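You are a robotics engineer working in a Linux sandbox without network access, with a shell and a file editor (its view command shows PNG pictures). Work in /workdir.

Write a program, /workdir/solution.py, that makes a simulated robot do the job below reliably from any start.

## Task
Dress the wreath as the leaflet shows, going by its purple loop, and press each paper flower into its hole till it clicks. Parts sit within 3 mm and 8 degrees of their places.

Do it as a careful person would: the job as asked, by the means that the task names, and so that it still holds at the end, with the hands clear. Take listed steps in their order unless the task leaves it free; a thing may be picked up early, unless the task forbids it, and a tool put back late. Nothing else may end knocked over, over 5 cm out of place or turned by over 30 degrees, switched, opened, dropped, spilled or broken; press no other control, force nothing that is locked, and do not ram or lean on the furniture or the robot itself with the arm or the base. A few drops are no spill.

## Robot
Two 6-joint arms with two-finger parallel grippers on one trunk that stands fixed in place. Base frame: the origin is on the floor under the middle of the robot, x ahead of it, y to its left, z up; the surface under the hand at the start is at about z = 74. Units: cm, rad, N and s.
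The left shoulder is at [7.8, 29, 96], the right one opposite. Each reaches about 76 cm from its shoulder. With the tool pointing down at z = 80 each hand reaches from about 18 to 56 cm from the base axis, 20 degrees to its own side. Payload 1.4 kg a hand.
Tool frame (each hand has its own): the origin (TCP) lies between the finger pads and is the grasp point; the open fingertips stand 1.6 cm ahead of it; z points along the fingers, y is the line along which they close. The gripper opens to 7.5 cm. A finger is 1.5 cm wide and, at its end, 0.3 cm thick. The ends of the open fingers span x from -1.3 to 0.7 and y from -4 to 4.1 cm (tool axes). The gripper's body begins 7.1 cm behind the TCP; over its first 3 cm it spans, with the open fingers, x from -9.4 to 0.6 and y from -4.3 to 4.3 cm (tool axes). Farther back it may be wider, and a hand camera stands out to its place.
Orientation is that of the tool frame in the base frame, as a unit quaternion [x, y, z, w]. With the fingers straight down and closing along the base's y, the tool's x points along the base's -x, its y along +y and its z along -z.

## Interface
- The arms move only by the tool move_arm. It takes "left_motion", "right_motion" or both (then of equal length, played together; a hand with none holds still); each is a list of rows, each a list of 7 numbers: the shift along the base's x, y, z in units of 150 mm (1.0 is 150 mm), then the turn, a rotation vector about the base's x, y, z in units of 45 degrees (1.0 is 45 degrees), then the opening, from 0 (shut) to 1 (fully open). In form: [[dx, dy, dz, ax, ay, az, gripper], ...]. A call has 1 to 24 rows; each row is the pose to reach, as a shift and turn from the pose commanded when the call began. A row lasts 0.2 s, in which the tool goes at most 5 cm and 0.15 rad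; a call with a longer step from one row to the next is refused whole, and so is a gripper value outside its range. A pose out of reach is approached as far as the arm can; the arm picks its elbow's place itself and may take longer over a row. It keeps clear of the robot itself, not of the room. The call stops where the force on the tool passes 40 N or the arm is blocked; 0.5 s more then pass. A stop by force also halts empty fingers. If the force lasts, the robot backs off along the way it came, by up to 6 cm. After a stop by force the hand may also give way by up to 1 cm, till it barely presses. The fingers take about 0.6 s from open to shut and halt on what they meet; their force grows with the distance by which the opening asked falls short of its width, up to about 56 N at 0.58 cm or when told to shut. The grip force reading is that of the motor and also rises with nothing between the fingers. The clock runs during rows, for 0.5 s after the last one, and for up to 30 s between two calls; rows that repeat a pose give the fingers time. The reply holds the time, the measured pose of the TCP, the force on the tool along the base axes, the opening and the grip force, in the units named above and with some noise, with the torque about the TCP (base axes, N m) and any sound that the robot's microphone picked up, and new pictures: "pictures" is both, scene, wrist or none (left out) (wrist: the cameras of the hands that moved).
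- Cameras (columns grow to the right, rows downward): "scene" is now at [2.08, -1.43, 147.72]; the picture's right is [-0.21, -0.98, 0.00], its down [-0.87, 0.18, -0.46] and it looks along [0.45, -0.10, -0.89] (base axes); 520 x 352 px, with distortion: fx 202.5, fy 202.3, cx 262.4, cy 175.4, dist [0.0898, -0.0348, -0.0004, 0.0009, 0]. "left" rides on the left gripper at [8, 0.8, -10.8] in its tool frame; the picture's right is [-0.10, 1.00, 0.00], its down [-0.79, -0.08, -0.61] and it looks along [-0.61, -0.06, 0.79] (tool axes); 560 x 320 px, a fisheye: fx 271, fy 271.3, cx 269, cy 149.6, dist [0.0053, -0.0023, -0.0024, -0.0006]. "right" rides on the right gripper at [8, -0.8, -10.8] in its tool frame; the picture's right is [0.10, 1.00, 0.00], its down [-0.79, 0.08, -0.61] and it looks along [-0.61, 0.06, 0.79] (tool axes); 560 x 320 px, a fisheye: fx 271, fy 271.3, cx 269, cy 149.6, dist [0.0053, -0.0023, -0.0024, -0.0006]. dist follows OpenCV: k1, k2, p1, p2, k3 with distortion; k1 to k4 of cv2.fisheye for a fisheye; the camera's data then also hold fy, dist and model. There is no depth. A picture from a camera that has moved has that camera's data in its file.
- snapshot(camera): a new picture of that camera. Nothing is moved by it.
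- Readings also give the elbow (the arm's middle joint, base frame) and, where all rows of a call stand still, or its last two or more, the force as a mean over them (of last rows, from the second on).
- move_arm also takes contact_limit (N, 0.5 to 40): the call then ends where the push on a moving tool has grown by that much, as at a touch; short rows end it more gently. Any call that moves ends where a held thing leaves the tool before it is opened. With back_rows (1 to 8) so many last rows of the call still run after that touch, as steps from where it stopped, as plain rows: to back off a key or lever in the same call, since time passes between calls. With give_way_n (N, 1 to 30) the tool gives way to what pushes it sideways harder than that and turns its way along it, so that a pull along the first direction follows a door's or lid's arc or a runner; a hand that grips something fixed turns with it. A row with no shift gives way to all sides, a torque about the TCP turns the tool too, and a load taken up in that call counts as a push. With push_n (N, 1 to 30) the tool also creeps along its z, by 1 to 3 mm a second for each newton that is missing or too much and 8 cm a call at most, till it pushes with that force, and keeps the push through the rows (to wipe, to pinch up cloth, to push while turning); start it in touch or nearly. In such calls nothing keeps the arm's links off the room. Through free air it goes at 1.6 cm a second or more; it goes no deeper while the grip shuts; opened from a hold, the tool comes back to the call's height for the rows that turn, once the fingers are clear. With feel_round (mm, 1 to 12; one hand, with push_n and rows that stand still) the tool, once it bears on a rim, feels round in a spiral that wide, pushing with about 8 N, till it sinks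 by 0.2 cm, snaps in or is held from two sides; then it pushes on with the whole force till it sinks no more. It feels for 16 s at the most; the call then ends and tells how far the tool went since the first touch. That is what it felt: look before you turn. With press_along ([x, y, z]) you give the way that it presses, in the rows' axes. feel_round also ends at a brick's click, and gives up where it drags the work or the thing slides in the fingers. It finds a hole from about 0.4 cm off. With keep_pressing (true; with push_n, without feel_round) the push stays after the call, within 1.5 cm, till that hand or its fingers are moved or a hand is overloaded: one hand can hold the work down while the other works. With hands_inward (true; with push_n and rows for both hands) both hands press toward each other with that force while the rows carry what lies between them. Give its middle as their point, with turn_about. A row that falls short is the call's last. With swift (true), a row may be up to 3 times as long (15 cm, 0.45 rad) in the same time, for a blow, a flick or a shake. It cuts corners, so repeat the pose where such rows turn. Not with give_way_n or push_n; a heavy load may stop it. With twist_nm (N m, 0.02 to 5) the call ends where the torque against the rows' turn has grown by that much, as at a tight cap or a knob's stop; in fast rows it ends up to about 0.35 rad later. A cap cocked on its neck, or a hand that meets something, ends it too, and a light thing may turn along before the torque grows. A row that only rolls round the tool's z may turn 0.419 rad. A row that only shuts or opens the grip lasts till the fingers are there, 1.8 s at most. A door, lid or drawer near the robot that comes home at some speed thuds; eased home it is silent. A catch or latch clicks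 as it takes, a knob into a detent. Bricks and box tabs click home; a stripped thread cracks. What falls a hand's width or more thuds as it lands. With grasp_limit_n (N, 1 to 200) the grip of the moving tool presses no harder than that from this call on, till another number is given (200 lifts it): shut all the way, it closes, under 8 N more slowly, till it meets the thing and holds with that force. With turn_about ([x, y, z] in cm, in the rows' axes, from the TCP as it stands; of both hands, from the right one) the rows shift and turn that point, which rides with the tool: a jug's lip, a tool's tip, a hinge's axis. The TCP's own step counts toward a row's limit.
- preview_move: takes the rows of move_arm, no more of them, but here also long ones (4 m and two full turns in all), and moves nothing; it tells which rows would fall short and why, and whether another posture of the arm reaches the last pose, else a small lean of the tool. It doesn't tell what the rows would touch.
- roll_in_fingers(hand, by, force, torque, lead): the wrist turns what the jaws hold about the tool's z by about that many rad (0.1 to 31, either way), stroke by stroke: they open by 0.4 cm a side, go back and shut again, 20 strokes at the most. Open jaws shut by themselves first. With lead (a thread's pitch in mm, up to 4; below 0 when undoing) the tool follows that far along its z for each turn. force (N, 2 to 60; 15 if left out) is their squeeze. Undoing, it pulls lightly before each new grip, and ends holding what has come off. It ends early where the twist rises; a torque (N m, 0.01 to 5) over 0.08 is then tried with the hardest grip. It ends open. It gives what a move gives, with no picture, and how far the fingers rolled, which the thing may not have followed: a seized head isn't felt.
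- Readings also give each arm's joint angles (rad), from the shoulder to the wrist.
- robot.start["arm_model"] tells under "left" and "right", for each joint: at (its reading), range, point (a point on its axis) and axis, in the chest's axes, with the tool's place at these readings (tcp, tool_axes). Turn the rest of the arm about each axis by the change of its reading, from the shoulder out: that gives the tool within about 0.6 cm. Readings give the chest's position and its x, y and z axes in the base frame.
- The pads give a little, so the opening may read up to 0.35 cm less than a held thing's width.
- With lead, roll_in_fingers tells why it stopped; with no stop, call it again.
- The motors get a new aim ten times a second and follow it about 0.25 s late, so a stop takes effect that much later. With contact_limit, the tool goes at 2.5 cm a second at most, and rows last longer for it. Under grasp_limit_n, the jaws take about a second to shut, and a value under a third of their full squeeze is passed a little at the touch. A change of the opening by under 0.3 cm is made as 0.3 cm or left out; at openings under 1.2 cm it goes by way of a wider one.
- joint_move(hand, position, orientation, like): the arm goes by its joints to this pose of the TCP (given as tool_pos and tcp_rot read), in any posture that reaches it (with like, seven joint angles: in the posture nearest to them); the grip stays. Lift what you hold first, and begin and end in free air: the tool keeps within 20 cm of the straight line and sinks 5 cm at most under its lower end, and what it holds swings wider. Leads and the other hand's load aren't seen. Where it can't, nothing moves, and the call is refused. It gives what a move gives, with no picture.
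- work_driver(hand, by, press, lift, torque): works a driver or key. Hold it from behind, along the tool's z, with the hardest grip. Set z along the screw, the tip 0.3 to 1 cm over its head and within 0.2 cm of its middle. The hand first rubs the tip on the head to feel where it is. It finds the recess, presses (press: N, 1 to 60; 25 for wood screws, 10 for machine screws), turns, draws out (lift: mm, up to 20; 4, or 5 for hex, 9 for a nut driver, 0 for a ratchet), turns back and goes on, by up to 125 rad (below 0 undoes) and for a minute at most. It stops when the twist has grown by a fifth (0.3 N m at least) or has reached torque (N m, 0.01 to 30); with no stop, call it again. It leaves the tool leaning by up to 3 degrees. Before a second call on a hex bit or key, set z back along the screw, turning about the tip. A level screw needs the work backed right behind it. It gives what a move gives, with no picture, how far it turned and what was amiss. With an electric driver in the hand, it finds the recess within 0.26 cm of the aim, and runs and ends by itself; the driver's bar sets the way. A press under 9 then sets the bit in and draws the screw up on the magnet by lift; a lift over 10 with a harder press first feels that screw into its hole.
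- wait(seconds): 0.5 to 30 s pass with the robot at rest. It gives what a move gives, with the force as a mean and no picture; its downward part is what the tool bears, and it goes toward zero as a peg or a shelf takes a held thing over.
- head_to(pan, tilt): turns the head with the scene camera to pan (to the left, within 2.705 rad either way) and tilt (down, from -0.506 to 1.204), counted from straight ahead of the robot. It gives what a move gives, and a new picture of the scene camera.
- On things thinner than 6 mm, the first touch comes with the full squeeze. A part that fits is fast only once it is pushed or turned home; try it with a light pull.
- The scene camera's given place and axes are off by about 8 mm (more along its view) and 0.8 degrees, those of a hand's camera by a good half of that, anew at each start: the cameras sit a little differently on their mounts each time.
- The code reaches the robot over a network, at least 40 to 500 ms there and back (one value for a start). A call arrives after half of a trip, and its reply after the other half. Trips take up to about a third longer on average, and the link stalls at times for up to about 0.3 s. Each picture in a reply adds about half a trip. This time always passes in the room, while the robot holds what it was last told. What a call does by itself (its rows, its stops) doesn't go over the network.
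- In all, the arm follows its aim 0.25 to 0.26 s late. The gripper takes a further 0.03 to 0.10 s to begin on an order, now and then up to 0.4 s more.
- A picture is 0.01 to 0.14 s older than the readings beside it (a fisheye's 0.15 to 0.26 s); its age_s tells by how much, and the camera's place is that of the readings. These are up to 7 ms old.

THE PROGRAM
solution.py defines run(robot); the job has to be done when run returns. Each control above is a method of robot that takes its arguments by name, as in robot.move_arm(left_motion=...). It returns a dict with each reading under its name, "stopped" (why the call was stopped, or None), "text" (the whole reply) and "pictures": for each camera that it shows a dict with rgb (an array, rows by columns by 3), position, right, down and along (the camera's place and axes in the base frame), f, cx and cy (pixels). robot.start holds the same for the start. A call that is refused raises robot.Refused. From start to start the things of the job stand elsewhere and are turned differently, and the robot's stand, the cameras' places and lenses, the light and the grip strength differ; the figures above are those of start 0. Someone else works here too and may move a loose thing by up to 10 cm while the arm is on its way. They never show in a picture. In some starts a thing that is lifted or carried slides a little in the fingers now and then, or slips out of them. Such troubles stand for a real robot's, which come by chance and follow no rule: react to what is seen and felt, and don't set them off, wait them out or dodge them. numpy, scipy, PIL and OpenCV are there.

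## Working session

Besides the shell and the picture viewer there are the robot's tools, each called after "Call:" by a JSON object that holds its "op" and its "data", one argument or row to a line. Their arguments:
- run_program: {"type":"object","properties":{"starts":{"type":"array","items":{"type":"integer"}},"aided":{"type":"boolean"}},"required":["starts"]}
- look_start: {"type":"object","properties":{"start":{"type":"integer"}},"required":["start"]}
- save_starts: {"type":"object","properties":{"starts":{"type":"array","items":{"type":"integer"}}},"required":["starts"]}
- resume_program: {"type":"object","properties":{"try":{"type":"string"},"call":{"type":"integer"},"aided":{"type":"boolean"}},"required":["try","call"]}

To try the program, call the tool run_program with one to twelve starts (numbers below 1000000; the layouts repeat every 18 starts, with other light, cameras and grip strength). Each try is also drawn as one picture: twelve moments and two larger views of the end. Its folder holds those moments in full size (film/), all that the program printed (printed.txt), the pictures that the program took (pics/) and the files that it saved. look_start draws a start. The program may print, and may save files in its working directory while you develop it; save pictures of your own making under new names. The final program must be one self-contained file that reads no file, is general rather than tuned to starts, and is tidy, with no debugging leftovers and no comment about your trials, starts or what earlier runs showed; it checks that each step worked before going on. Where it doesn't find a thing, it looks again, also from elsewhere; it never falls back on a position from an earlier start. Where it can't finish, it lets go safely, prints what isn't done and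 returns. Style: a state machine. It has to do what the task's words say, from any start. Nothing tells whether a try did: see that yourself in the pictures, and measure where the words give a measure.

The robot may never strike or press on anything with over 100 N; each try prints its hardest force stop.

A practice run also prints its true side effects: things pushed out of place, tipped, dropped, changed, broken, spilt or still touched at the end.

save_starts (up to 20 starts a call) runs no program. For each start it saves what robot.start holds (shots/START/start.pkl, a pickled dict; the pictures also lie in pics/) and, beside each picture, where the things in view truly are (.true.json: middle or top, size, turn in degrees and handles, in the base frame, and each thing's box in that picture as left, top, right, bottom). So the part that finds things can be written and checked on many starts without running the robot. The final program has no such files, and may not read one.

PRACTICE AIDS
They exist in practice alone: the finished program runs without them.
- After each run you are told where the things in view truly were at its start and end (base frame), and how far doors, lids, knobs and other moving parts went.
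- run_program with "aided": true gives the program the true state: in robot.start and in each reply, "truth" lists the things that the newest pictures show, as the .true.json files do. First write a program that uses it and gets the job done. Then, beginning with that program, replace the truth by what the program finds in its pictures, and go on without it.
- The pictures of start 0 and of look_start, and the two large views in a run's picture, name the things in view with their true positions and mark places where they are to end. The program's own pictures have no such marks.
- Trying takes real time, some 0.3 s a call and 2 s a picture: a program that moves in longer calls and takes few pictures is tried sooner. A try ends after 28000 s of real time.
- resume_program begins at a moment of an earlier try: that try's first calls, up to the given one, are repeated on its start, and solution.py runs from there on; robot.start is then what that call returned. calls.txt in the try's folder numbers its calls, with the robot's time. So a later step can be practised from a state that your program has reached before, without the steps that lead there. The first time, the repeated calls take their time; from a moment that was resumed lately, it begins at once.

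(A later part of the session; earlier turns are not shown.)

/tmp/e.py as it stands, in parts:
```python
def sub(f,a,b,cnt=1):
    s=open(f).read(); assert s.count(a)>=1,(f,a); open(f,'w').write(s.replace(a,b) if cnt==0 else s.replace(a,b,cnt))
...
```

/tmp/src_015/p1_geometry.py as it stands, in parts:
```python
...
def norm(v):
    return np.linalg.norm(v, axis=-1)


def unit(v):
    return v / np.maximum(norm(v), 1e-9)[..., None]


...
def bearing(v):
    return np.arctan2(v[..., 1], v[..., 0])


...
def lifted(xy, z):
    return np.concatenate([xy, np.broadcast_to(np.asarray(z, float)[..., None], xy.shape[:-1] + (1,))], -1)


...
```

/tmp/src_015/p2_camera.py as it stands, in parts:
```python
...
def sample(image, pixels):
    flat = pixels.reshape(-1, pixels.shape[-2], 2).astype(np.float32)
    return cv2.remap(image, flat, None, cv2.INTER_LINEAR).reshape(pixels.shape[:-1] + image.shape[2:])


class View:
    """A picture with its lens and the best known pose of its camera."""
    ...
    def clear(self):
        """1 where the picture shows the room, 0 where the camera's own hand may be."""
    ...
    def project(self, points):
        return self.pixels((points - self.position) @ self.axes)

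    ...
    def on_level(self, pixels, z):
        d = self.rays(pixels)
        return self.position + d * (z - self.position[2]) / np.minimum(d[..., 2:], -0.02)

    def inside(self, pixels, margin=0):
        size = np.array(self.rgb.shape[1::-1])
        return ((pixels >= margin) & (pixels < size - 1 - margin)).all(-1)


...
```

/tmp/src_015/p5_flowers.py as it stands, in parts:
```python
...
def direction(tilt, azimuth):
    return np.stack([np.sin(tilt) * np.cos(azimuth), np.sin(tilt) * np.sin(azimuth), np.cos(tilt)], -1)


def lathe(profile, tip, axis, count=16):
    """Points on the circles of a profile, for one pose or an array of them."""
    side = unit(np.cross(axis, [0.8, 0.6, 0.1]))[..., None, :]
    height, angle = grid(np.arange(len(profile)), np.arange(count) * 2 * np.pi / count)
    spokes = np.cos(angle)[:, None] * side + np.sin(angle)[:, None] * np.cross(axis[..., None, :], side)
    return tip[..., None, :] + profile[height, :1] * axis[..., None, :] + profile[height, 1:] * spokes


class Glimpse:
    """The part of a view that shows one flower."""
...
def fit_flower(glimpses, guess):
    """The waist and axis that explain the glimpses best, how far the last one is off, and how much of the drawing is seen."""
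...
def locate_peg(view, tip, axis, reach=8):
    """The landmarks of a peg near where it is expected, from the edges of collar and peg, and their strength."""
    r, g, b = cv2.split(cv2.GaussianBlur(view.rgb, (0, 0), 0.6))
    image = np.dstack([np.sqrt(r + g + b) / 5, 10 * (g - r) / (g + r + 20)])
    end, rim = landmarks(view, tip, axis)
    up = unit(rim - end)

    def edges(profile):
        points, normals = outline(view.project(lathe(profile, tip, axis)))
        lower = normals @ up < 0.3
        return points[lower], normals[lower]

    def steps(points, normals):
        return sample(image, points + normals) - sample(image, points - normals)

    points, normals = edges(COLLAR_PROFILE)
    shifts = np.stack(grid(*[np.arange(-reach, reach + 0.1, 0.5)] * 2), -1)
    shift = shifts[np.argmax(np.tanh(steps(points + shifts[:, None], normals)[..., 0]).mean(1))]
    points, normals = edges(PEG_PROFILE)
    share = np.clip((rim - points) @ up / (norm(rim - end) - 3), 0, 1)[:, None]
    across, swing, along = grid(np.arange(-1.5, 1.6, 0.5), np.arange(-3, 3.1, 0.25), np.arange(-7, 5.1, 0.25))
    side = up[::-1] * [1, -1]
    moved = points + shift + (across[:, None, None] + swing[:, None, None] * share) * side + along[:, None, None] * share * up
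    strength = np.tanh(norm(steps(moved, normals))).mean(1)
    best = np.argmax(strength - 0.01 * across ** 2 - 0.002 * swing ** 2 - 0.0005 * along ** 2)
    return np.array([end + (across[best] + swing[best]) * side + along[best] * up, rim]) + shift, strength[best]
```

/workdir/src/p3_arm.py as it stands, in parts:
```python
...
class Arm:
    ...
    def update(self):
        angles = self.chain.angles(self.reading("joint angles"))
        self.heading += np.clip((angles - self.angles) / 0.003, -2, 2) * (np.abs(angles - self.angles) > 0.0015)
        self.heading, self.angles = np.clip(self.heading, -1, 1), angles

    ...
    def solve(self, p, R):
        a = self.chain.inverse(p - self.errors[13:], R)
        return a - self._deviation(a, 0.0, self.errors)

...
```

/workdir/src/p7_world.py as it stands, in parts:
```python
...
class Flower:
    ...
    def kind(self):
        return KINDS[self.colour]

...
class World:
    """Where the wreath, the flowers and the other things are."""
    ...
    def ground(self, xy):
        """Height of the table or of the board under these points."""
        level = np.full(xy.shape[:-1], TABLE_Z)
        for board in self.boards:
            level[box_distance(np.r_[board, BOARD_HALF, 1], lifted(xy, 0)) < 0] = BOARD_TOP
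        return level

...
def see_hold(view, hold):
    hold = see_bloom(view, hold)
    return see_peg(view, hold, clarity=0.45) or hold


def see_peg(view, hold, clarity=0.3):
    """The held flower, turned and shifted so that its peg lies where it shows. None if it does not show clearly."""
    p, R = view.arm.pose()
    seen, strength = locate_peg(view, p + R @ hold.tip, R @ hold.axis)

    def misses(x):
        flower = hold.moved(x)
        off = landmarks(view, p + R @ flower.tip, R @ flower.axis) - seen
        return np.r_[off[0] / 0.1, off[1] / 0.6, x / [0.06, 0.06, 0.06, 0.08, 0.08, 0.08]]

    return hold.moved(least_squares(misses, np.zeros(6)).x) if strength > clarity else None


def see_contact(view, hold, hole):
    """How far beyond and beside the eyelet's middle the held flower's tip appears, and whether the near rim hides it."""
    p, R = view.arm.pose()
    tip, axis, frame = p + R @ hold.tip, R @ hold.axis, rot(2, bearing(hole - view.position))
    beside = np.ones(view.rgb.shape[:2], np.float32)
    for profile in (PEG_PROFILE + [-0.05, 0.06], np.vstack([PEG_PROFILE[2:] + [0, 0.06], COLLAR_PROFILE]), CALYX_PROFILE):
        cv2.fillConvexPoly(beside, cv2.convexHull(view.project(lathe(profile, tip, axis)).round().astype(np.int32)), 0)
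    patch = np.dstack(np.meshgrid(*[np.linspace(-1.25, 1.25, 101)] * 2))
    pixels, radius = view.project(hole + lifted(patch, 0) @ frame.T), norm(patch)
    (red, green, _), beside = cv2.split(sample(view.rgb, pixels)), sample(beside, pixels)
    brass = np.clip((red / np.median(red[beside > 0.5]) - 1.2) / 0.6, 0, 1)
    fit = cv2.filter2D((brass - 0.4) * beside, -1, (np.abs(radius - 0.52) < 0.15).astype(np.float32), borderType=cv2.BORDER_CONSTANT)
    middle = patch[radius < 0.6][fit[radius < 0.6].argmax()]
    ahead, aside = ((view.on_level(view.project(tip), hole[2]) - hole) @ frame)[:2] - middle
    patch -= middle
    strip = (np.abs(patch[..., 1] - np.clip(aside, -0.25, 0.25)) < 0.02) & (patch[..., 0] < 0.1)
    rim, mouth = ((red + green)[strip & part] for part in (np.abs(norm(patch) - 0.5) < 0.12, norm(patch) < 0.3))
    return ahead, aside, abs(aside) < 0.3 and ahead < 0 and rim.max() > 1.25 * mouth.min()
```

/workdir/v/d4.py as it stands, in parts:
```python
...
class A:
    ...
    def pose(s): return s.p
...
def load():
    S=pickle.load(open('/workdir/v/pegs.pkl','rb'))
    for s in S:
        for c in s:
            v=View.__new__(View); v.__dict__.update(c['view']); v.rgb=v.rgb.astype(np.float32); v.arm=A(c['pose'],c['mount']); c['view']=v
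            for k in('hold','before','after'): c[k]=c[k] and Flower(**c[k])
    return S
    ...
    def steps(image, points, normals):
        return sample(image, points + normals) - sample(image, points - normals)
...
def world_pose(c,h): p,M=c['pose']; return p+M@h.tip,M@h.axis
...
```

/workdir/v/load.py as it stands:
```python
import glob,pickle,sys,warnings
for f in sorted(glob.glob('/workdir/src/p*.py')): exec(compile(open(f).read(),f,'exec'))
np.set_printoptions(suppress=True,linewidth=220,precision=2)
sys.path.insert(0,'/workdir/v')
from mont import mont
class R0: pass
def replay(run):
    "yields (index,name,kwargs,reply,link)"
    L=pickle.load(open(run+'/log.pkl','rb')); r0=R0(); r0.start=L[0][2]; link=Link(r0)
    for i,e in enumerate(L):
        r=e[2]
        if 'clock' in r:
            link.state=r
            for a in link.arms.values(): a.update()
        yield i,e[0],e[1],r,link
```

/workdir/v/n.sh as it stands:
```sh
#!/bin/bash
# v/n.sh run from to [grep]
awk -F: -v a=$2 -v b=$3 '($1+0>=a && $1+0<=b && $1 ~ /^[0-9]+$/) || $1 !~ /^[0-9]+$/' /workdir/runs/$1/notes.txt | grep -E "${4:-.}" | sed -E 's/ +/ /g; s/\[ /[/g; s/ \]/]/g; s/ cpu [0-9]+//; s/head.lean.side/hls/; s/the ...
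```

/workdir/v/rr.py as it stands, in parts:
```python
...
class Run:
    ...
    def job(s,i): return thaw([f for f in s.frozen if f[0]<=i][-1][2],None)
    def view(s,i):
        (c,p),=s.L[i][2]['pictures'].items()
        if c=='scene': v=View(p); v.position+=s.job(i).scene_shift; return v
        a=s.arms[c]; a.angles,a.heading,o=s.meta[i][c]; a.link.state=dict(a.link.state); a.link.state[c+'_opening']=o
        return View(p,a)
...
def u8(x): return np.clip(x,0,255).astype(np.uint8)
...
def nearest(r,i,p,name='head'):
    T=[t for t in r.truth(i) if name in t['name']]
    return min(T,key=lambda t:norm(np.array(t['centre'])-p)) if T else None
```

View /workdir/v/a.png

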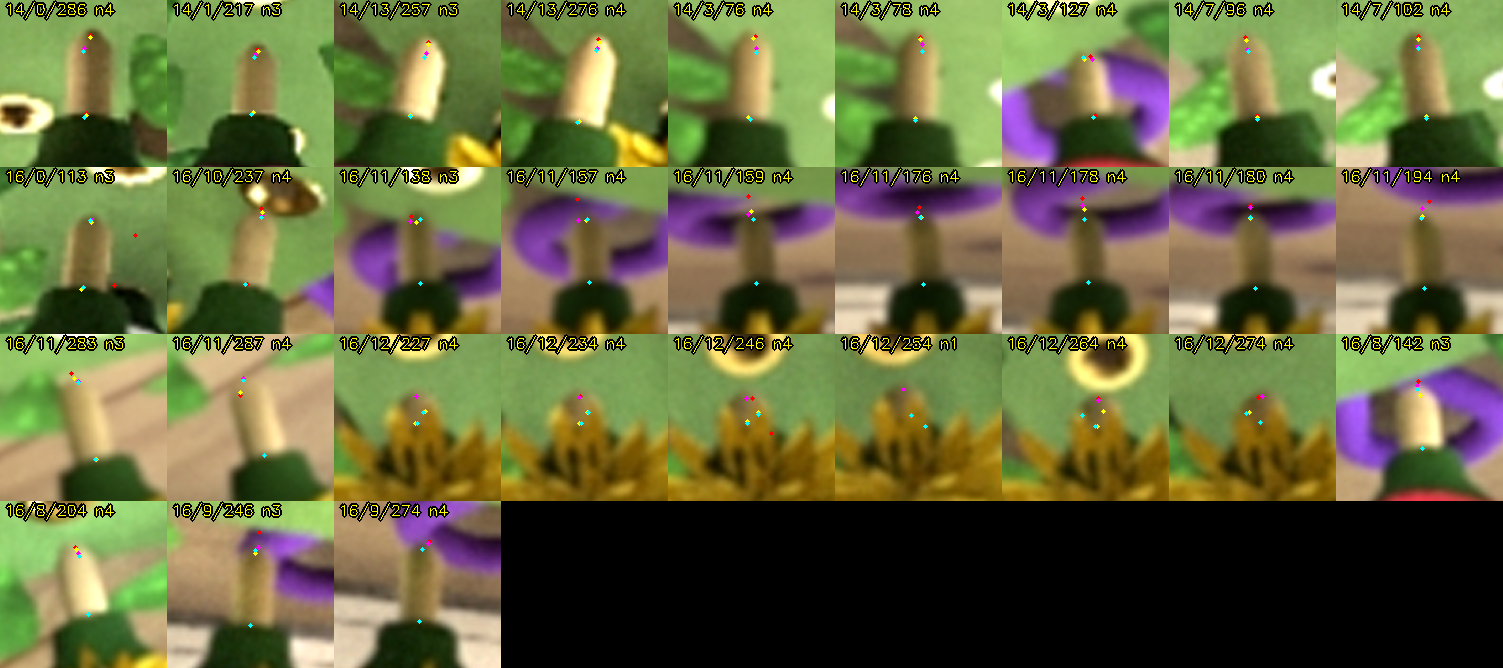

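```bash
cd /workdir; cp -r src /tmp/src_016; python3 - <<'E'
exec(open('/tmp/e.py').read())
f='src/p5_flowers.py'
sub(f,"10 * (g - r) / (g + r + 20)])","10 * (g - r) / (g + r + 20), 6 * (g - b) / (g + b + 20)])")
sub(f,"normals)[..., 0]).mean(1))]","normals)[..., 0]).mean(1) - 0.002 * norm(shifts) ** 2)]")
sub(f,"""    strength = np.tanh(norm(steps(moved, normals))).mean(1)
""","""    inside = sample(image, moved - 1.5 * normals)[..., 1:]  # a peg has one hue throughout
    strength = (np.tanh(norm(steps(moved, normals))) - 0.6 * np.tanh(norm(inside - inside.mean(1, keepdims=True)))).mean(1)
""")
f='src/p7_world.py'
sub(f,"clarity=0.45","clarity=0.42"); sub(f,"clarity=0.3)","clarity=0.25)")
s=open(f).read(); i=s.index("def see_contact")
s=s[:i]+'''def see_contact(view, hold, hole):
    """How far beyond and beside the eyelet's middle the held flower's tip appears, and whether the ring hides it."""
    p, R = view.arm.pose()
    tip, axis, frame = p + R @ hold.tip, R @ hold.axis, rot(2, bearing(hole - view.position))
    r, g, _ = cv2.split(view.rgb)
    green = np.clip(10 * (g - r) / (g + r + 10), 0, 1)
    brass = 0.5 - green
    for profile in (PEG_PROFILE + [-0.05, 0.06], np.vstack([PEG_PROFILE[2:] + [0, 0.06], COLLAR_PROFILE]), CALYX_PROFILE):
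        cv2.fillConvexPoly(brass, cv2.convexHull(view.project(lathe(profile, tip, axis)).round().astype(np.int32)), 0)
    patch = np.dstack(np.meshgrid(*[np.linspace(-1.5, 1.5, 101)] * 2))
    radius = norm(patch)
    eyelet = radius < EYELET_WIDTH / 2
    fit = cv2.filter2D(sample(brass, view.project(hole + lifted(patch, 0) @ frame.T)), -1,
                       (2.0 * eyelet - (radius < 0.92)) / eyelet.sum(), borderType=cv2.BORDER_CONSTANT)
    middle = patch.reshape(-1, 2)[np.argmax(fit - 0.3 * radius ** 2)]
    ahead, aside = ((view.on_level(view.project(tip), hole[2]) - hole) @ frame)[:2] - middle
    hidden = sample(green, view.project(tip + np.outer([0.05, 0.1, 0.15], axis))).mean() > 0.5
    return ahead, aside, hidden and ahead < -0.55 and abs(aside) < 0.35
'''
open(f,'w').write(s)
E
python3 - <<'E'
exec(open('/workdir/v/d2.py').read().split("if __name")[0])
C=load()
for c in C: c['r']=see_contact(c['view'],c['hold'],c['hole'])
for lo,hi in((-.12,.5),(-.32,-.12),(-.52,-.32),(-.62,-.52),(-.72,-.62),(-.87,-.72),(-2,-.87)):
    S=[c for c in C if lo<c['z']<=hi]; print(lo,hi,len(S),sum(c['r'][2] for c in S),[(c['s'],c['i'],np.round(c['r'][:2],2)) for c in S if hi<-.7 and not c['r'][2]])
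exec(open('/workdir/v/d4.py').read().split("if __name")[0])
S=load(); D=pickle.load(open('v/d4.pkl','rb')); e=[];st={'thread':[],'approach':[],'carry':[]}
t=time.time()
for s,d in zip(S,D):
    for c,r in zip(s,d):
        q=locate_peg(c['view'],*world_pose(c,c['hold'])); e.append(norm(q[0][0]-r['bi'][0][0])); st[c['state']].append(q[1])
print(np.percentile(e,[50,90,97,100]),{k:np.percentile(v,[0,5,25,50,75]) for k,v in st.items()},(time.time()-t)/len(e))
E
```

```text
-0.12 0.5 91 0 []
-0.32 -0.12 45 0 []
-0.52 -0.32 32 3 []
-0.62 -0.52 13 5 []
-0.72 -0.62 24 21 []
-0.87 -0.72 26 21 [('014/7', 91, array([ 0.1 , -0.02])), ('016/12', 241, array([-0.4 , -0.02])), ('016/12', 259, array([-0.45, -0.01])), ('016/12', 282, array([-0.42, -0.03])), ('016/9', 180, array([-0.62,  0.01]))]
-2 -0.87 32 30 [('016/12', 243, array([-0.52, -0.04])), ('016/12', 261, array([-0.64,  0.66]))]
[0.   0.35 0.5  3.48] {'thread': array([0.27, 0.42, 0.56, 0.62, 0.67]), 'approach': array([0.19, 0.29, 0.43, 0.58, 0.66]), 'carry': array([0.09, 0.25, 0.37, 0.48, 0.58])} 0.0555692926792335
```

```bash
cd /workdir; for x in "5 94 106" "11 294 312" "12 208 218" "9 230 240" "14 74 90" "15 249 262" "14 176 186" "12 77 90"; do set -- $x; echo "-- $1"; W=140 v/n.sh 016_start$1 $2 $3 'fit|locate'; done
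```

```text
-- 5
98: fit t 65 [45.76 -47.24 76.68] slip [0.05 0.11 0.08] like 0.87
98: locate True 2 yellow [46.3 -47. 76.3] t52 az136 tries 0.25 centre [46.8 -47.5 75.7] truth chrys [45.8, -46.4, 76.2] t0
101: fit t 57 [46.03 -47.68 76.53] slip [0.04 -0.01 0.] like 0.88
101: locate True 3 yellow [46.1 -47.6 76.2] t52 az-95 tries 0.25 centre [46.2 -46.8 75.6] truth chrys [45.8, -46.4, 76.2] t0
-- 11
296: locate False 1 yellow [70. 37.8 76.8] ? tries 0.25 centre [70. 37.8 76.8] truth chrys [70.3, 38.8, 76.2] t0
302: fit t 66 [70.15 38.79 76.32] slip [0.03 0.06 0.06] like 0.9
302: locate True 2 yellow [70.3 39.1 76.1] t52 az-155 tries 0.25 centre [71. 39.4 75.5] truth chrys [70.3, 38.8, 76.2] t0
305: locate False 3 yellow [70.3 39.1 76.1] t52 az-155 tries 0.25 centre [71. 39.4 75.5] truth chrys [69.7, 32.2, 75.5] t51
-- 12
212: fit t 20 [44.81 21.73 76.71] slip [0. -0.1 0.08] like 0.89
212: locate True 2 yellow [44.8 21.6 76.8] t20 az-84 tries 0.25 centre [44.8 21.9 75.9] truth chrys [44.6, 22.1, 76.2] t0
214: fit t 21 [44.75 21.69 76.68] slip [-0.03 -0. 0.] like 0.89
214: locate True 3 yellow [44.7 21.7 76.7] t21 az-102 tries 0.25 centre [44.8 22. 75.8] truth chrys [44.6, 22.1, 76.2] t0
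-- 9
234: fit t 19 [45.52 -54.09 76.77] slip [-0.01 0.08 0.07] like 0.91
234: locate True 2 yellow [45.5 -54. 76.8] t19 az108 tries 0.25 centre [45.6 -54.3 75.9] truth chrys [45.8, -54.1, 76.2] t0
236: fit t 8 [45.63 -54.37 76.93] slip [-0.08 -0.08 0.02] like 0.87
236: locate True 3 yellow [45.3 -54.2 77.1] t0 az0 tries 0.25 centre [45.3 -54.2 76.1] truth chrys [45.8, -54.1, 76.2] t0
-- 14
76: locate False 1 yellow [20.5 -21.5 76.8] ? tries 0.25 centre [20.5 -21.5 76.8] truth chrys [20.4, -21.6, 76.2] t0
82: fit t 55 [26.85 -19.12 76.02] slip [0.05 0.01 0.] like 0.94
82: locate True 2 yellow [26.9 -19.2 76.] t52 az22 tries 0.25 centre [26.2 -19.4 75.4] truth chrys [20.4, -21.6, 76.2] t0
84: fit t 53 [26.83 -19.08 76.08] slip [-0.04 0.04 0.] like 0.94
84: locate True 3 yellow [26.8 -19. 76.] t52 az20 tries 0.25 centre [26.1 -19.3 75.4] truth chrys [20.4, -21.6, 76.2] t0
-- 15
254: fit t 69 [68.36 9.7 77.34] slip [0.03 -0.04 0.05] like 0.76
254: locate True 2 white [68.4 9.7 77.4] t63 az94 tries 0.25 centre [68.5 8.5 76.8] truth rose [68.8, 7.7, 75.2] t63
257: fit t 60 [68.58 9.42 75.7] slip [-0.1 -0.09 -0.04] like 0.96
257: locate True 3 white [68.5 9.3 75.7] t63 az86 tries 0.25 centre [68.4 8.2 75.1] truth rose [68.8, 7.7, 75.2] t63
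-- 14
180: fit t 58 [19.62 -45.25 76.18] slip [0.07 -0.02 0.06] like 0.81
180: locate True 2 pink [19.8 -45.2 76.1] t56 az160 tries 0.25 centre [20.6 -45.5 75.5] truth peony [22.9, -46.4, 76.4] t6
183: fit t 57 [19.68 -45.28 76.03] slip [0.03 -0.06 -0.01] like 0.85
183: locate True 3 pink [19.7 -45.3 76.] t56 az164 tries 0.25 centre [20.5 -45.6 75.4] truth peony [22.9, -46.4, 76.4] t6
-- 12
81: fit t 15 [49.04 -17.89 76.35] slip [0.07 0.02 0.07] like 0.89
81: locate True 2 yellow [48.7 -17.7 76.9] t0 az0 tries 0.25 centre [48.7 -17.7 75.9] truth chrys [48.4, -17.7, 76.2] t0
83: fit t 34 [49.53 -17.53 76.27] slip [0.62 0.06 0.28] like 0.7
83: locate True 3 yellow [50.1 -17.5 76.6] t34 az83 tries 0.25 centre [50.1 -18. 75.8] truth chrys [56.0, -10.8, 76.3] t142
```

```bash
cd /workdir; python3 v/show.py 6 130 016_start5:96,98,101 016_start11:296,300,302,305 016_start12:210,212,214 016_start9:232,234 016_start15:252,254,257 016_start12:79,81,83
```

```text
(no output)
```

View /workdir/v/a.png

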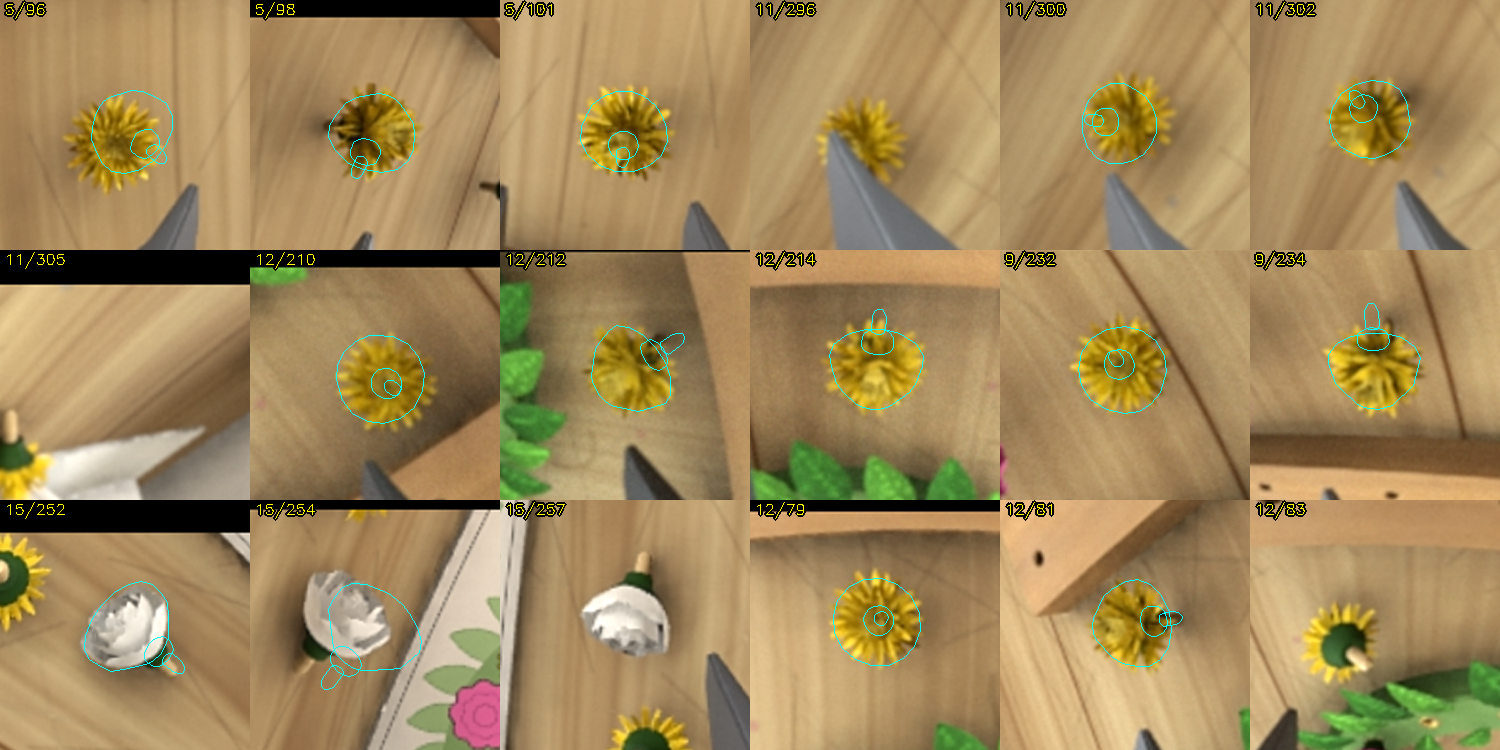

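```bash
cd /workdir; rm v/pegs.pkl; cat > v/d6.py <<'E'
exec(open('/workdir/v/rr.py').read())
out=[]
for name in sorted(n.split('/')[-1] for n in glob.glob('runs/01[346]_start*')):
    if name=='016_start14': continue
    try: r=Run(name)
    except Exception as e: print(name,e); continue
    F=r.frozen
    for n,(i,st,_) in enumerate(F[:-2]):
        if st!='inspect' or F[n+1][1]!='plan': continue
        j=r.job(i); f=j.flower; end=F[n+1][0]
        idx=[k for k in range(i+1,end+1) if r.L[k][0]=='snapshot']
        if F[n+2][1]=='take': idx.append(next(k for k in range(end+1,len(r.L)) if r.L[k][0]=='snapshot'))
        c=dict(s=name[1:3]+'/'+name[9:],idx=idx,colour=f.colour,guess=f.waist,boards=r.job(end).world.boards,ring=j.world.ring,views=[],truth=[],after=r.job(end).flower.waist)
        for k in idx:
            v=r.view(k); d={q:v.__dict__[q] for q in('focal','centre','dist','fisheye','position','axes')}; d['rgb']=u8(v.rgb*.8); d['clear']=v.clear.astype(np.uint8)
            c['views'].append(d); c['truth'].append(nearest(r,k,c['after']))
        out.append(c)
pickle.dump(out,open('v/insp.pkl','wb')); print(len(out))
E
time python3 v/d6.py; cat > v/d7.py <<'E'
exec(open('/workdir/v/rr.py').read())
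def load(colours=KINDS):
    C=[c for c in pickle.load(open('/workdir/v/insp.pkl','rb')) if c['colour'] in colours]
    for c in C:
        V=[]
        for d in c['views']:
            v=View.__new__(View); v.__dict__.update(d); v.rgb=v.rgb.astype(np.float32)/.8; v.clear=v.clear.astype(np.float32); V.append(v)
        c['views']=V; c['G']=[Glimpse(v,c['colour'],c['guess'] if k<2 else c['after']) for k,v in enumerate(V)]
        for v in V: v.__dict__.pop('tints')
    return C
if __name__=='__main__':
    for c in sorted(load(['yellow']),key=lambda c:c['truth'][0]['tilt']):
        t=c['truth'][1]; w,a,sl,like=fit_flower(c['G'][:2],c['guess']); k=KINDS[c['colour']]
        print(c['s'],c['idx'][0],'true',t['tilt'],t['centre'][2],t['size'][2],'fit',deg(np.arccos(a[2])),w[2].round(2),'views',[deg(np.arccos(-g.ray[2])) for g in c['G']],'calyx',[int(g.seen[1].sum()) for g in c['G']],'area',[int(g.seen[0].sum()) for g in c['G']],'like %.2f'%like)
E
time python3 v/d7.py
```

```text
160
13/0 139 true 0 76.2 4.4 fit 11 77.32 views [7, 44, 59] calyx [0, 0, 2] area [196, 181, 177] like 0.92
13/0 155 true 0 76.2 4.4 fit 11 77.29 views [7, 48, 59] calyx [0, 0, 0] area [193, 159, 184] like 0.91
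13/13 263 true 0 77.0 4.4 fit 13 77.51 views [6, 47, 53] calyx [0, 0, 1] area [225, 182, 156] like 0.96
14/0 150 true 0 76.2 4.4 fit 10 77.15 views [7, 46, 60] calyx [0, 0, 3] area [196, 174, 171] like 0.93
14/1 46 true 0 76.2 4.4 fit 15 76.92 views [2, 41, 52] calyx [0, 0, 0] area [202, 163, 153] like 0.94
14/13 118 true 0 77.0 4.4 fit 10 77.55 views [4, 46, 53] calyx [0, 0, 2] area [218, 199, 190] like 0.96
14/2 235 true 0 76.2 4.4 fit 85 76.21 views [33, 51, 62] calyx [0, 0, 5] area [196, 183, 152] like 0.92
14/4 200 true 0 76.2 4.4 fit 8 76.98 views [3, 44, 51] calyx [0, 0, 0] area [212, 190, 197] like 0.95
14/6 172 true 0 76.2 4.4 fit 12 76.97 views [5, 44, 52] calyx [0, 0, 0] area [192, 176, 173] like 0.93
16/0 123 true 0 76.2 4.4 fit 9 77.35 views [6, 48, 60] calyx [0, 0, 3] area [186, 171, 172] like 0.92
16/10 84 true 0 76.2 4.4 fit 11 76.78 views [4, 45, 51] calyx [0, 0, 53] area [201, 192, 161] like 0.96
16/11 123 true 0 76.2 4.4 fit 17 76.41 views [7, 44, 55] calyx [0, 0, 0] area [186, 159, 150] like 0.93
16/11 269 true 0 76.2 4.4 fit 14 76.39 views [17, 51, 54] calyx [0, 0, 0] area [178, 142, 150] like 0.91
16/11 300 true 0 76.2 4.4 fit 61 76.04 views [17, 45, 69] calyx [0, 0, 0] area [170, 161, 0] like 0.90
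16/12 79 true 0 76.2 4.4 fit 15 76.36 views [9, 46, 55] calyx [0, 0, 73] area [181, 150, 72] like 0.90
16/12 210 true 0 76.2 4.4 fit 16 76.74 views [4, 45, 32] calyx [0, 28, 3] area [180, 161, 168] like 0.90
16/13 130 true 0 77.0 4.4 fit 8 77.35 views [3, 47, 53] calyx [0, 0, 2] area [223, 183, 160] like 0.96
16/15 85 true 0 76.2 4.4 fit 13 76.73 views [10, 47, 51] calyx [0, 31, 0] area [189, 177, 171] like 0.93
16/15 192 true 0 76.2 4.4 fit 10 76.65 views [6, 46, 51] calyx [0, 0, 0] area [184, 165, 171] like 0.91
16/16 99 true 0 76.2 4.4 fit 15 76.87 views [7, 46, 53] calyx [0, 0, 0] area [194, 159, 151] like 0.91
16/17 241 true 0 76.2 4.4 fit 10 76.88 views [8, 47, 52] calyx [0, 0, 1] area [195, 151, 177] like 0.91
16/5 96 true 0 76.2 4.4 fit 65 76.69 views [7, 46, 23] calyx [0, 0, 0] area [178, 155, 184] like 0.87
16/8 46 true 0 76.2 4.4 fit 14 76.76 views [4, 44, 51] calyx [0, 0, 0] area [182, 182, 147] like 0.89
16/8 156 true 0 77.0 4.4 fit 13 77.06 views [4, 48, 51] calyx [0, 0, 0] area [199, 168, 139] like 0.92
16/9 232 true 0 76.2 4.4 fit 20 76.77 views [6, 46, 69] calyx [0, 0, 5] area [189, 160, 128] like 0.91
13/7 160 true 4 77.0 4.4 fit 10 77.84 views [4, 48, 53] calyx [0, 0, 11] area [220, 192, 156] like 0.94
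13/13 68 true 52 77.6 4.4 fit 64 77.93 views [3, 46, 5] calyx [1, 0, 2] area [177, 182, 181] like 0.93
13/7 190 true 52 77.6 4.4 fit 51 78.41 views [7, 41, 6] calyx [0, 25, 0] area [187, 156, 191] like 0.97
13/7 198 true 52 77.6 4.4 fit 47 77.93 views [6, 48, 5] calyx [0, 35, 0] area [204, 141, 191] like 0.95
16/12 176 true 52 77.6 4.4 fit 53 77.47 views [5, 45, 7] calyx [4, 31, 7] area [154, 114, 160] like 0.92
16/13 69 true 52 77.6 4.4 fit 54 77.86 views [4, 42, 10] calyx [4, 65, 3] area [166, 151, 171] like 0.99
16/5 151 true 52 75.4 4.4 fit 55 75.37 views [10, 44, 8] calyx [0, 19, 5] area [158, 122, 156] like 0.91
14/13 66 true 113 76.0 4.4 fit 110 75.48 views [2, 43, 55] calyx [66, 69, 7] area [122, 151, 178] like 1.02
14/7 144 true 113 76.0 4.4 fit 107 75.44 views [6, 45, 9] calyx [29, 36, 23] area [127, 121, 127] like 0.94
16/12 158 true 113 78.2 4.4 fit 110 77.27 views [7, 46, 5] calyx [39, 24, 33] area [107, 106, 114] like 0.94
16/5 133 true 113 76.0 4.4 fit 109 75.14 views [9, 44, 11] calyx [42, 35, 43] area [107, 103, 107] like 0.90
13/13 50 true 114 76.1 4.4 fit 111 75.58 views [3, 43, 56] calyx [73, 77, 12] area [123, 154, 187] like 1.01
13/7 173 true 114 76.0 4.4 fit 109 75.53 views [7, 43, 50] calyx [55, 115, 128] area [114, 113, 154] like 0.95
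14/13 54 true 114 76.1 4.4 fit 108 75.71 views [4, 39, 8] calyx [65, 60, 40] area [123, 136, 133] like 0.95
16/13 51 true 114 76.1 4.4 fit 112 75.44 views [5, 44, 7] calyx [60, 68, 50] area [122, 150, 134] like 1.02
14/3 225 true 180 76.2 4.4 fit 173 74.81 views [7, 44, 7] calyx [36, 36, 53] area [94, 95, 128] like 0.85
14/3 238 true 180 76.2 4.4 fit 172 74.84 views [8, 40, 66] calyx [43, 41, 36] area [109, 90, 117] like 0.83
14/3 256 true 180 76.2 4.4 fit 166 74.75 views [6, 41, 7] calyx [69, 69, 63] area [102, 85, 128] like 0.83
14/3 268 true 180 76.2 4.4 fit 167 74.79 views [9, 43, 65] calyx [71, 106, 159] area [104, 82, 120] like 0.83
14/7 127 true 180 76.2 4.4 fit 173 75.14 views [9, 40, 66] calyx [95, 149, 176] area [130, 115, 136] like 0.91
16/12 140 true 180 76.2 4.4 fit 172 74.58 views [11, 44, 3] calyx [45, 43, 59] area [105, 89, 121] like 0.86
16/5 115 true 180 76.2 4.4 fit 172 74.86 views [11, 43, 9] calyx [47, 45, 59] area [98, 94, 131] like 0.86
real	0m10.368s
user	0m8.263s
sys	0m1.887s

real	0m33.014s
user	0m44.581s
sys	0m1.349s
```

```bash
cd /workdir; cat > v/d8.py <<'E'
exec(open('/workdir/v/d7.py').read().split("if __name")[0])
def cover(self, points, swell=0):
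    flat = self.range * ((points - self.eye) @ self.across.T) / ((points - self.eye) @ self.ray)[..., None]
    outside = (self.SPOTS @ self.NORMALS - (flat @ self.NORMALS).max(-2, keepdims=True)).max(-1)
    return 0.5 - 0.5 * np.tanh((outside-swell) / 0.2)
def draw_(self, waist, axis, swell=0):
    tip = waist - self.kind.waist * axis
    bloom, calyx = cover(self,lathe(self.kind.bloom, tip, axis),swell),cover(self,lathe(CALYX_PROFILE, tip, axis))
    below = 0.5 + 0.5 * np.tanh(axis @ self.ray / 0.1)[..., None]
    return np.stack([bloom * (1 - calyx * below), calyx * (1 - bloom * (1 - below))], -2) * self.clear
def fit2(glimpses, guess, SW=.3, SL=.15):
    across = np.vstack([g.across for g in glimpses])
    sights = np.concatenate([g.across @ g.eye for g in glimpses])
    waist = np.linalg.solve(across.T @ across + 0.003 * np.eye(3), sights @ across + 0.003 * guess)
    slips = sights - across @ waist
    seen = np.array([g.seen for g in glimpses])
    def draw(waist, axis, swell, slips):
        return np.stack([draw_(g,waist + slip @ g.across, axis,swell) for g, slip in zip(glimpses, slips.reshape(-1, 2))], -3)
    def misses(x):
        return np.r_[(draw(x[:3], unit(x[3:6]), x[6],x[7:]) - seen).ravel(), (x[:3] - guess) / 3, 10 * (norm(x[3:6]) - 1), x[6]/SW,x[7:] / SL]
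    count = np.arange(150)
    axes = direction(np.arccos(1 - count / 74.5), 2.4 * count)
    costs = ((draw(waist, axes, 0,slips) - seen) ** 2).sum((1, 2, 3))
    first = axes[costs.argmin()]
    second = axes[np.argmin(costs + 1e6 * (axes @ first > 0.8))]
    fits = [least_squares(misses, np.r_[waist, axis, 0,slips], max_nfev=12, ftol=1e-3) for axis in (first, second, UP)]
    return [(f.cost,f.x[:3],unit(f.x[3:6]),f.x[6],f.x[7:]) for f in fits]
if __name__=='__main__':
    C=load(); out=[]
    for c in C:
        t=c['truth'][1]
        if norm(np.array(t['centre'])-c['truth'][0]['centre'])>.3: continue
        out.append(dict(s=c['s'],i=c['idx'][0],colour=c['colour'],t=t,boards=c['boards'],fits={k:fit2(c['G'][:2],c['guess'],*k) for k in((.003,.15),(.3,.1))}))
    pickle.dump(out,open('v/d8.pkl','wb'))
E
time OMP_NUM_THREADS=1 python3 v/d8.py; python3 - <<'E'
exec(open('/workdir/v/rr.py').read())
O=pickle.load(open('v/d8.pkl','rb'))
for col in KINDS:
  for lo,hi in((0,10),(45,70),(95,120),(170,181)):
    S=[o for o in O if o['colour']==col and lo<=o['t']['tilt']<hi]
    if not S: continue
    s=f'{col} {lo} n{len(S)} true c {np.unique([o["t"]["centre"][2] for o in S])} h {np.unique([o["t"]["size"][2] for o in S])}'
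    for k in S[0]['fits']:
        E=[]
        for o in S:
            f=min(o['fits'][k],key=lambda f:f[0]+1e3*(abs(np.degrees(np.arccos(f[2][2]))-o['t']['tilt'])>25)); K=KINDS[col]
            E.append(((f[1]+(K.height/2-K.waist)*f[2])[2]-o['t']['centre'][2],f[3],np.degrees(np.arccos(f[2][2]))-o['t']['tilt'],f[0]))
        E=np.array(E); s+=f'\n     z {E[:,0].mean():.2f}±{E[:,0].std():.2f} swell {E[:,1].mean():.2f}±{E[:,1].std():.2f} tilt {E[:,2].mean():.0f}±{E[:,2].std():.0f} cost {np.median(E[:,3]):.0f}'
    print(s)
E
```

```text
red 45 n38 true c [75.2 77.3 77.4] h [4.7]
     z -0.12±0.21 swell -0.00±0.00 tilt -2±3 cost 11
     z -0.08±0.22 swell -0.01±0.03 tilt -2±3 cost 10
red 95 n11 true c [76.1 76.2] h [4.7]
     z -0.38±0.32 swell -0.00±0.00 tilt -4±2 cost 13
     z -0.30±0.37 swell -0.03±0.03 tilt -4±2 cost 13
red 170 n3 true c [76.3] h [4.7]
     z 0.08±0.19 swell 0.00±0.00 tilt -1±1 cost 27
     z -0.05±0.12 swell 0.02±0.02 tilt -1±0 cost 28
white 0 n1 true c [77.1] h [4.7]
     z 0.29±0.00 swell 0.00±0.00 tilt 9±0 cost 15
     z -0.04±0.00 swell 0.10±0.00 tilt 1±0 cost 12
white 45 n24 true c [75.2 77.2 77.4] h [4.7]
     z 0.14±0.22 swell 0.00±0.00 tilt -5±4 cost 12
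     z -0.01±0.19 swell 0.05±0.03 tilt -2±5 cost 11
white 95 n2 true c [76.2] h [4.7]
     z -0.06±0.05 swell 0.00±0.00 tilt -13±1 cost 22
     z -0.19±0.09 swell 0.05±0.01 tilt -12±1 cost 21
pink 0 n15 true c [76.5 77.1] h [5.]
     z 0.01±0.20 swell 0.00±0.00 tilt 6±2 cost 23
     z -0.03±0.16 swell 0.01±0.02 tilt 6±2 cost 23
pink 45 n3 true c [75.5] h [5.]
     z -0.36±0.20 swell 0.00±0.00 tilt -3±2 cost 14
     z -0.50±0.18 swell 0.03±0.01 tilt -2±2 cost 14
blue 0 n11 true c [76.6 77.2 77.4] h [5.2]
     z 0.06±0.19 swell 0.00±0.00 tilt 5±3 cost 13
     z -0.12±0.13 swell 0.04±0.05 tilt 6±5 cost 12
blue 45 n4 true c [75.6] h [5.2]
     z -0.20±0.06 swell -0.00±0.00 tilt -6±5 cost 11
     z -0.17±0.15 swell -0.01±0.04 tilt -6±4 cost 11
yellow 0 n26 true c [76.2 77. ] h [4.4]
     z -0.34±0.28 swell -0.00±0.00 tilt 12±4 cost 12
     z 0.08±0.31 swell -0.11±0.05 tilt 6±4 cost 11
yellow 45 n6 true c [75.4 77.6] h [4.4]
     z -0.29±0.30 swell -0.00±0.00 tilt 2±5 cost 14
     z -0.13±0.24 swell -0.05±0.04 tilt 0±3 cost 13
yellow 95 n8 true c [76.  76.1 78.2] h [4.4]
     z -0.30±0.17 swell -0.00±0.00 tilt -4±2 cost 40
     z -0.24±0.12 swell -0.02±0.05 tilt -4±2 cost 40
yellow 170 n7 true c [76.2] h [4.4]
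     z -0.44±0.16 swell -0.00±0.00 tilt -9±3 cost 28
     z -0.26±0.11 swell -0.08±0.04 tilt -7±1 cost 26
real	3m43.819s
user	3m33.751s
sys	0m9.962s
```

```bash
cd /workdir; python3 - <<'E'
exec(open('/workdir/v/rr.py').read())
O=pickle.load(open('v/d8.pkl','rb'))
def rh(kind,tilt):
    P=np.vstack([[0,.1],kind.bloom+[0,.17],[kind.height,.7]]); t=np.asarray(tilt)[...,None]
    return ((kind.waist-P[:,0])*np.cos(t)+P[:,1]*np.abs(np.sin(t))).max(-1)
for o in O:
    K=KINDS[o['colour']]; w=World(); w.boards=o['boards']; rows=[]
    for cost,waist,axis,sw,sl in o['fits'][(.3,.1)]:
        lev=w.ground(waist[None,:2])[0]; rests=np.array([0,K.lying,K.sideways,np.pi]); t=np.arccos(axis[2])
        z=lev+rh(K,rests)-PEG*(rests==0)*(lev>TABLE_Z)
        odd=(((t-rests)/.17)**2+((waist[2]-z)/.35)**2).min()
        rows.append((cost,odd,np.degrees(t),waist[2]))
    rows=np.array(rows); ok=np.abs(rows[:,2]-o['t']['tilt'])<25
    raw=rows[:,0].argmin(); tot=rows[:,0]+np.minimum(rows[:,1],10)
    margin=(tot[~ok].min() if (~ok).any() else 99)-(tot[ok].min() if ok.any() else 99)
    if not ok[raw] or margin<8 or rows[ok,1].min()>5: print(o['s'],o['i'],o['colour'],o['t']['tilt'],o['t']['centre'][2],'margin %.1f'%margin,' | '.join('%.1f odd%.1f t%d z%.1f'%tuple(r) for r in rows))
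E
```

```text
13/7 160 yellow 4 77.0 margin 77.9 11.1 odd11.6 t9 z78.3 | 11.1 odd11.5 t9 z78.3 | 11.1 odd11.5 t9 z78.3
14/0 264 red 64 77.4 margin 61.3 27.7 odd38.7 t60 z78.0 | 27.7 odd37.3 t62 z77.9 | 27.7 odd38.8 t60 z78.0
14/4 63 red 64 77.4 margin 74.8 14.2 odd38.9 t59 z78.0 | 14.2 odd38.9 t60 z78.0 | 14.2 odd38.9 t59 z78.0
14/6 63 red 61 77.3 margin 75.8 13.2 odd34.5 t56 z77.9 | 13.6 odd30.6 t53 z77.8 | 13.2 odd34.3 t56 z77.9
14/7 197 red 64 77.4 margin 78.2 10.8 odd31.5 t68 z77.8 | 10.8 odd31.5 t67 z77.8 | 10.8 odd31.5 t68 z77.8
16/11 300 yellow 0 76.2 margin 6.5 9.3 odd9.2 t29 z77.1 | 9.1 odd7.9 t26 z77.0 | 8.8 odd1.7 t12 z77.1
16/13 235 pink 0 77.1 margin -75.1 173.2 odd0.9 t3 z77.8 | 173.2 odd1.0 t4 z77.8 | 173.2 odd0.9 t3 z77.8
16/17 88 blue 33 76.3 margin 76.2 13.0 odd10.2 t36 z76.9 | 13.2 odd11.6 t33 z76.9 | 13.0 odd9.8 t37 z77.0
16/9 140 white 64 75.2 margin 81.0 8.0 odd49.3 t71 z75.6 | 8.0 odd49.4 t71 z75.6 | 8.0 odd49.3 t71 z75.6
```

```bash
cd /workdir; cat v/g4.py; python3 v/g4.py 016 | cut -c1-200 | tail -40; cat v/lag.py
```

```text
import re,glob,sys,numpy as np
np.set_printoptions(suppress=True,precision=2,linewidth=200)
F=[];L=[]
for f in sorted(glob.glob(f'/workdir/runs/{sys.argv[1]}_*/notes.txt')):
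    for l in open(f):
        if ' reach ' in l and '!!' not in l:
            v=[np.array(x.split(),float) for x in re.findall(r'\[([^]]*)\]',l)]
            if not v: continue
            F.append(v[0]);L.append(v[-1])
            if len(v)>1 and (np.abs(v[-1]).max()>.25 or len(v)>2): print(f.split('/')[-2][9:],l.split(':')[0],' '.join(','.join('%.2f'%a for a in x) for x in v),end=' | ')
print(); print(len(F),np.mean(F,0),np.std(F,0),np.mean(L,0),np.std(L,0))
0 106 0.08,-0.26,0.44 0.08,-0.15,0.44 0.05,-0.20,0.39 0.04,-0.14,0.46 | 0 130 -0.30,0.03,0.20 -0.27,-0.23,-0.13 | 0 177 -0.36,-0.19,-0.09 -0.21,-0.20,0.04 0.01,-0.16,0.00 | 0 229 -0.08,-0.29,0.12 -0.0
91 [-0.05 -0.04  0.12] [0.25 0.2  0.63] [-0.02 -0.02  0.14] [0.25 0.18 0.63]
exec(open('/workdir/v/g1.py').read().split("def plot")[0])
A=sys.argv[1:]
for name,a0,b0 in zip(A[::3],map(int,A[1::3]),map(int,A[2::3])):
    print('==',name); last=None
    for i,s,a,b,e,rows,r in commands(name):
        m=lambda x:(x*1000).round().astype(int)
        if a0<=i<=b0: print(i,len(rows),'moved',m(e-b),'cmd moved',m(rows[-1]-last),'lag',m(rows[-1]-e),'load',a.chain.load(e)[1:4].round(1),'t',r['clock'])
        last=rows[-1]
        if i>b0: break
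```

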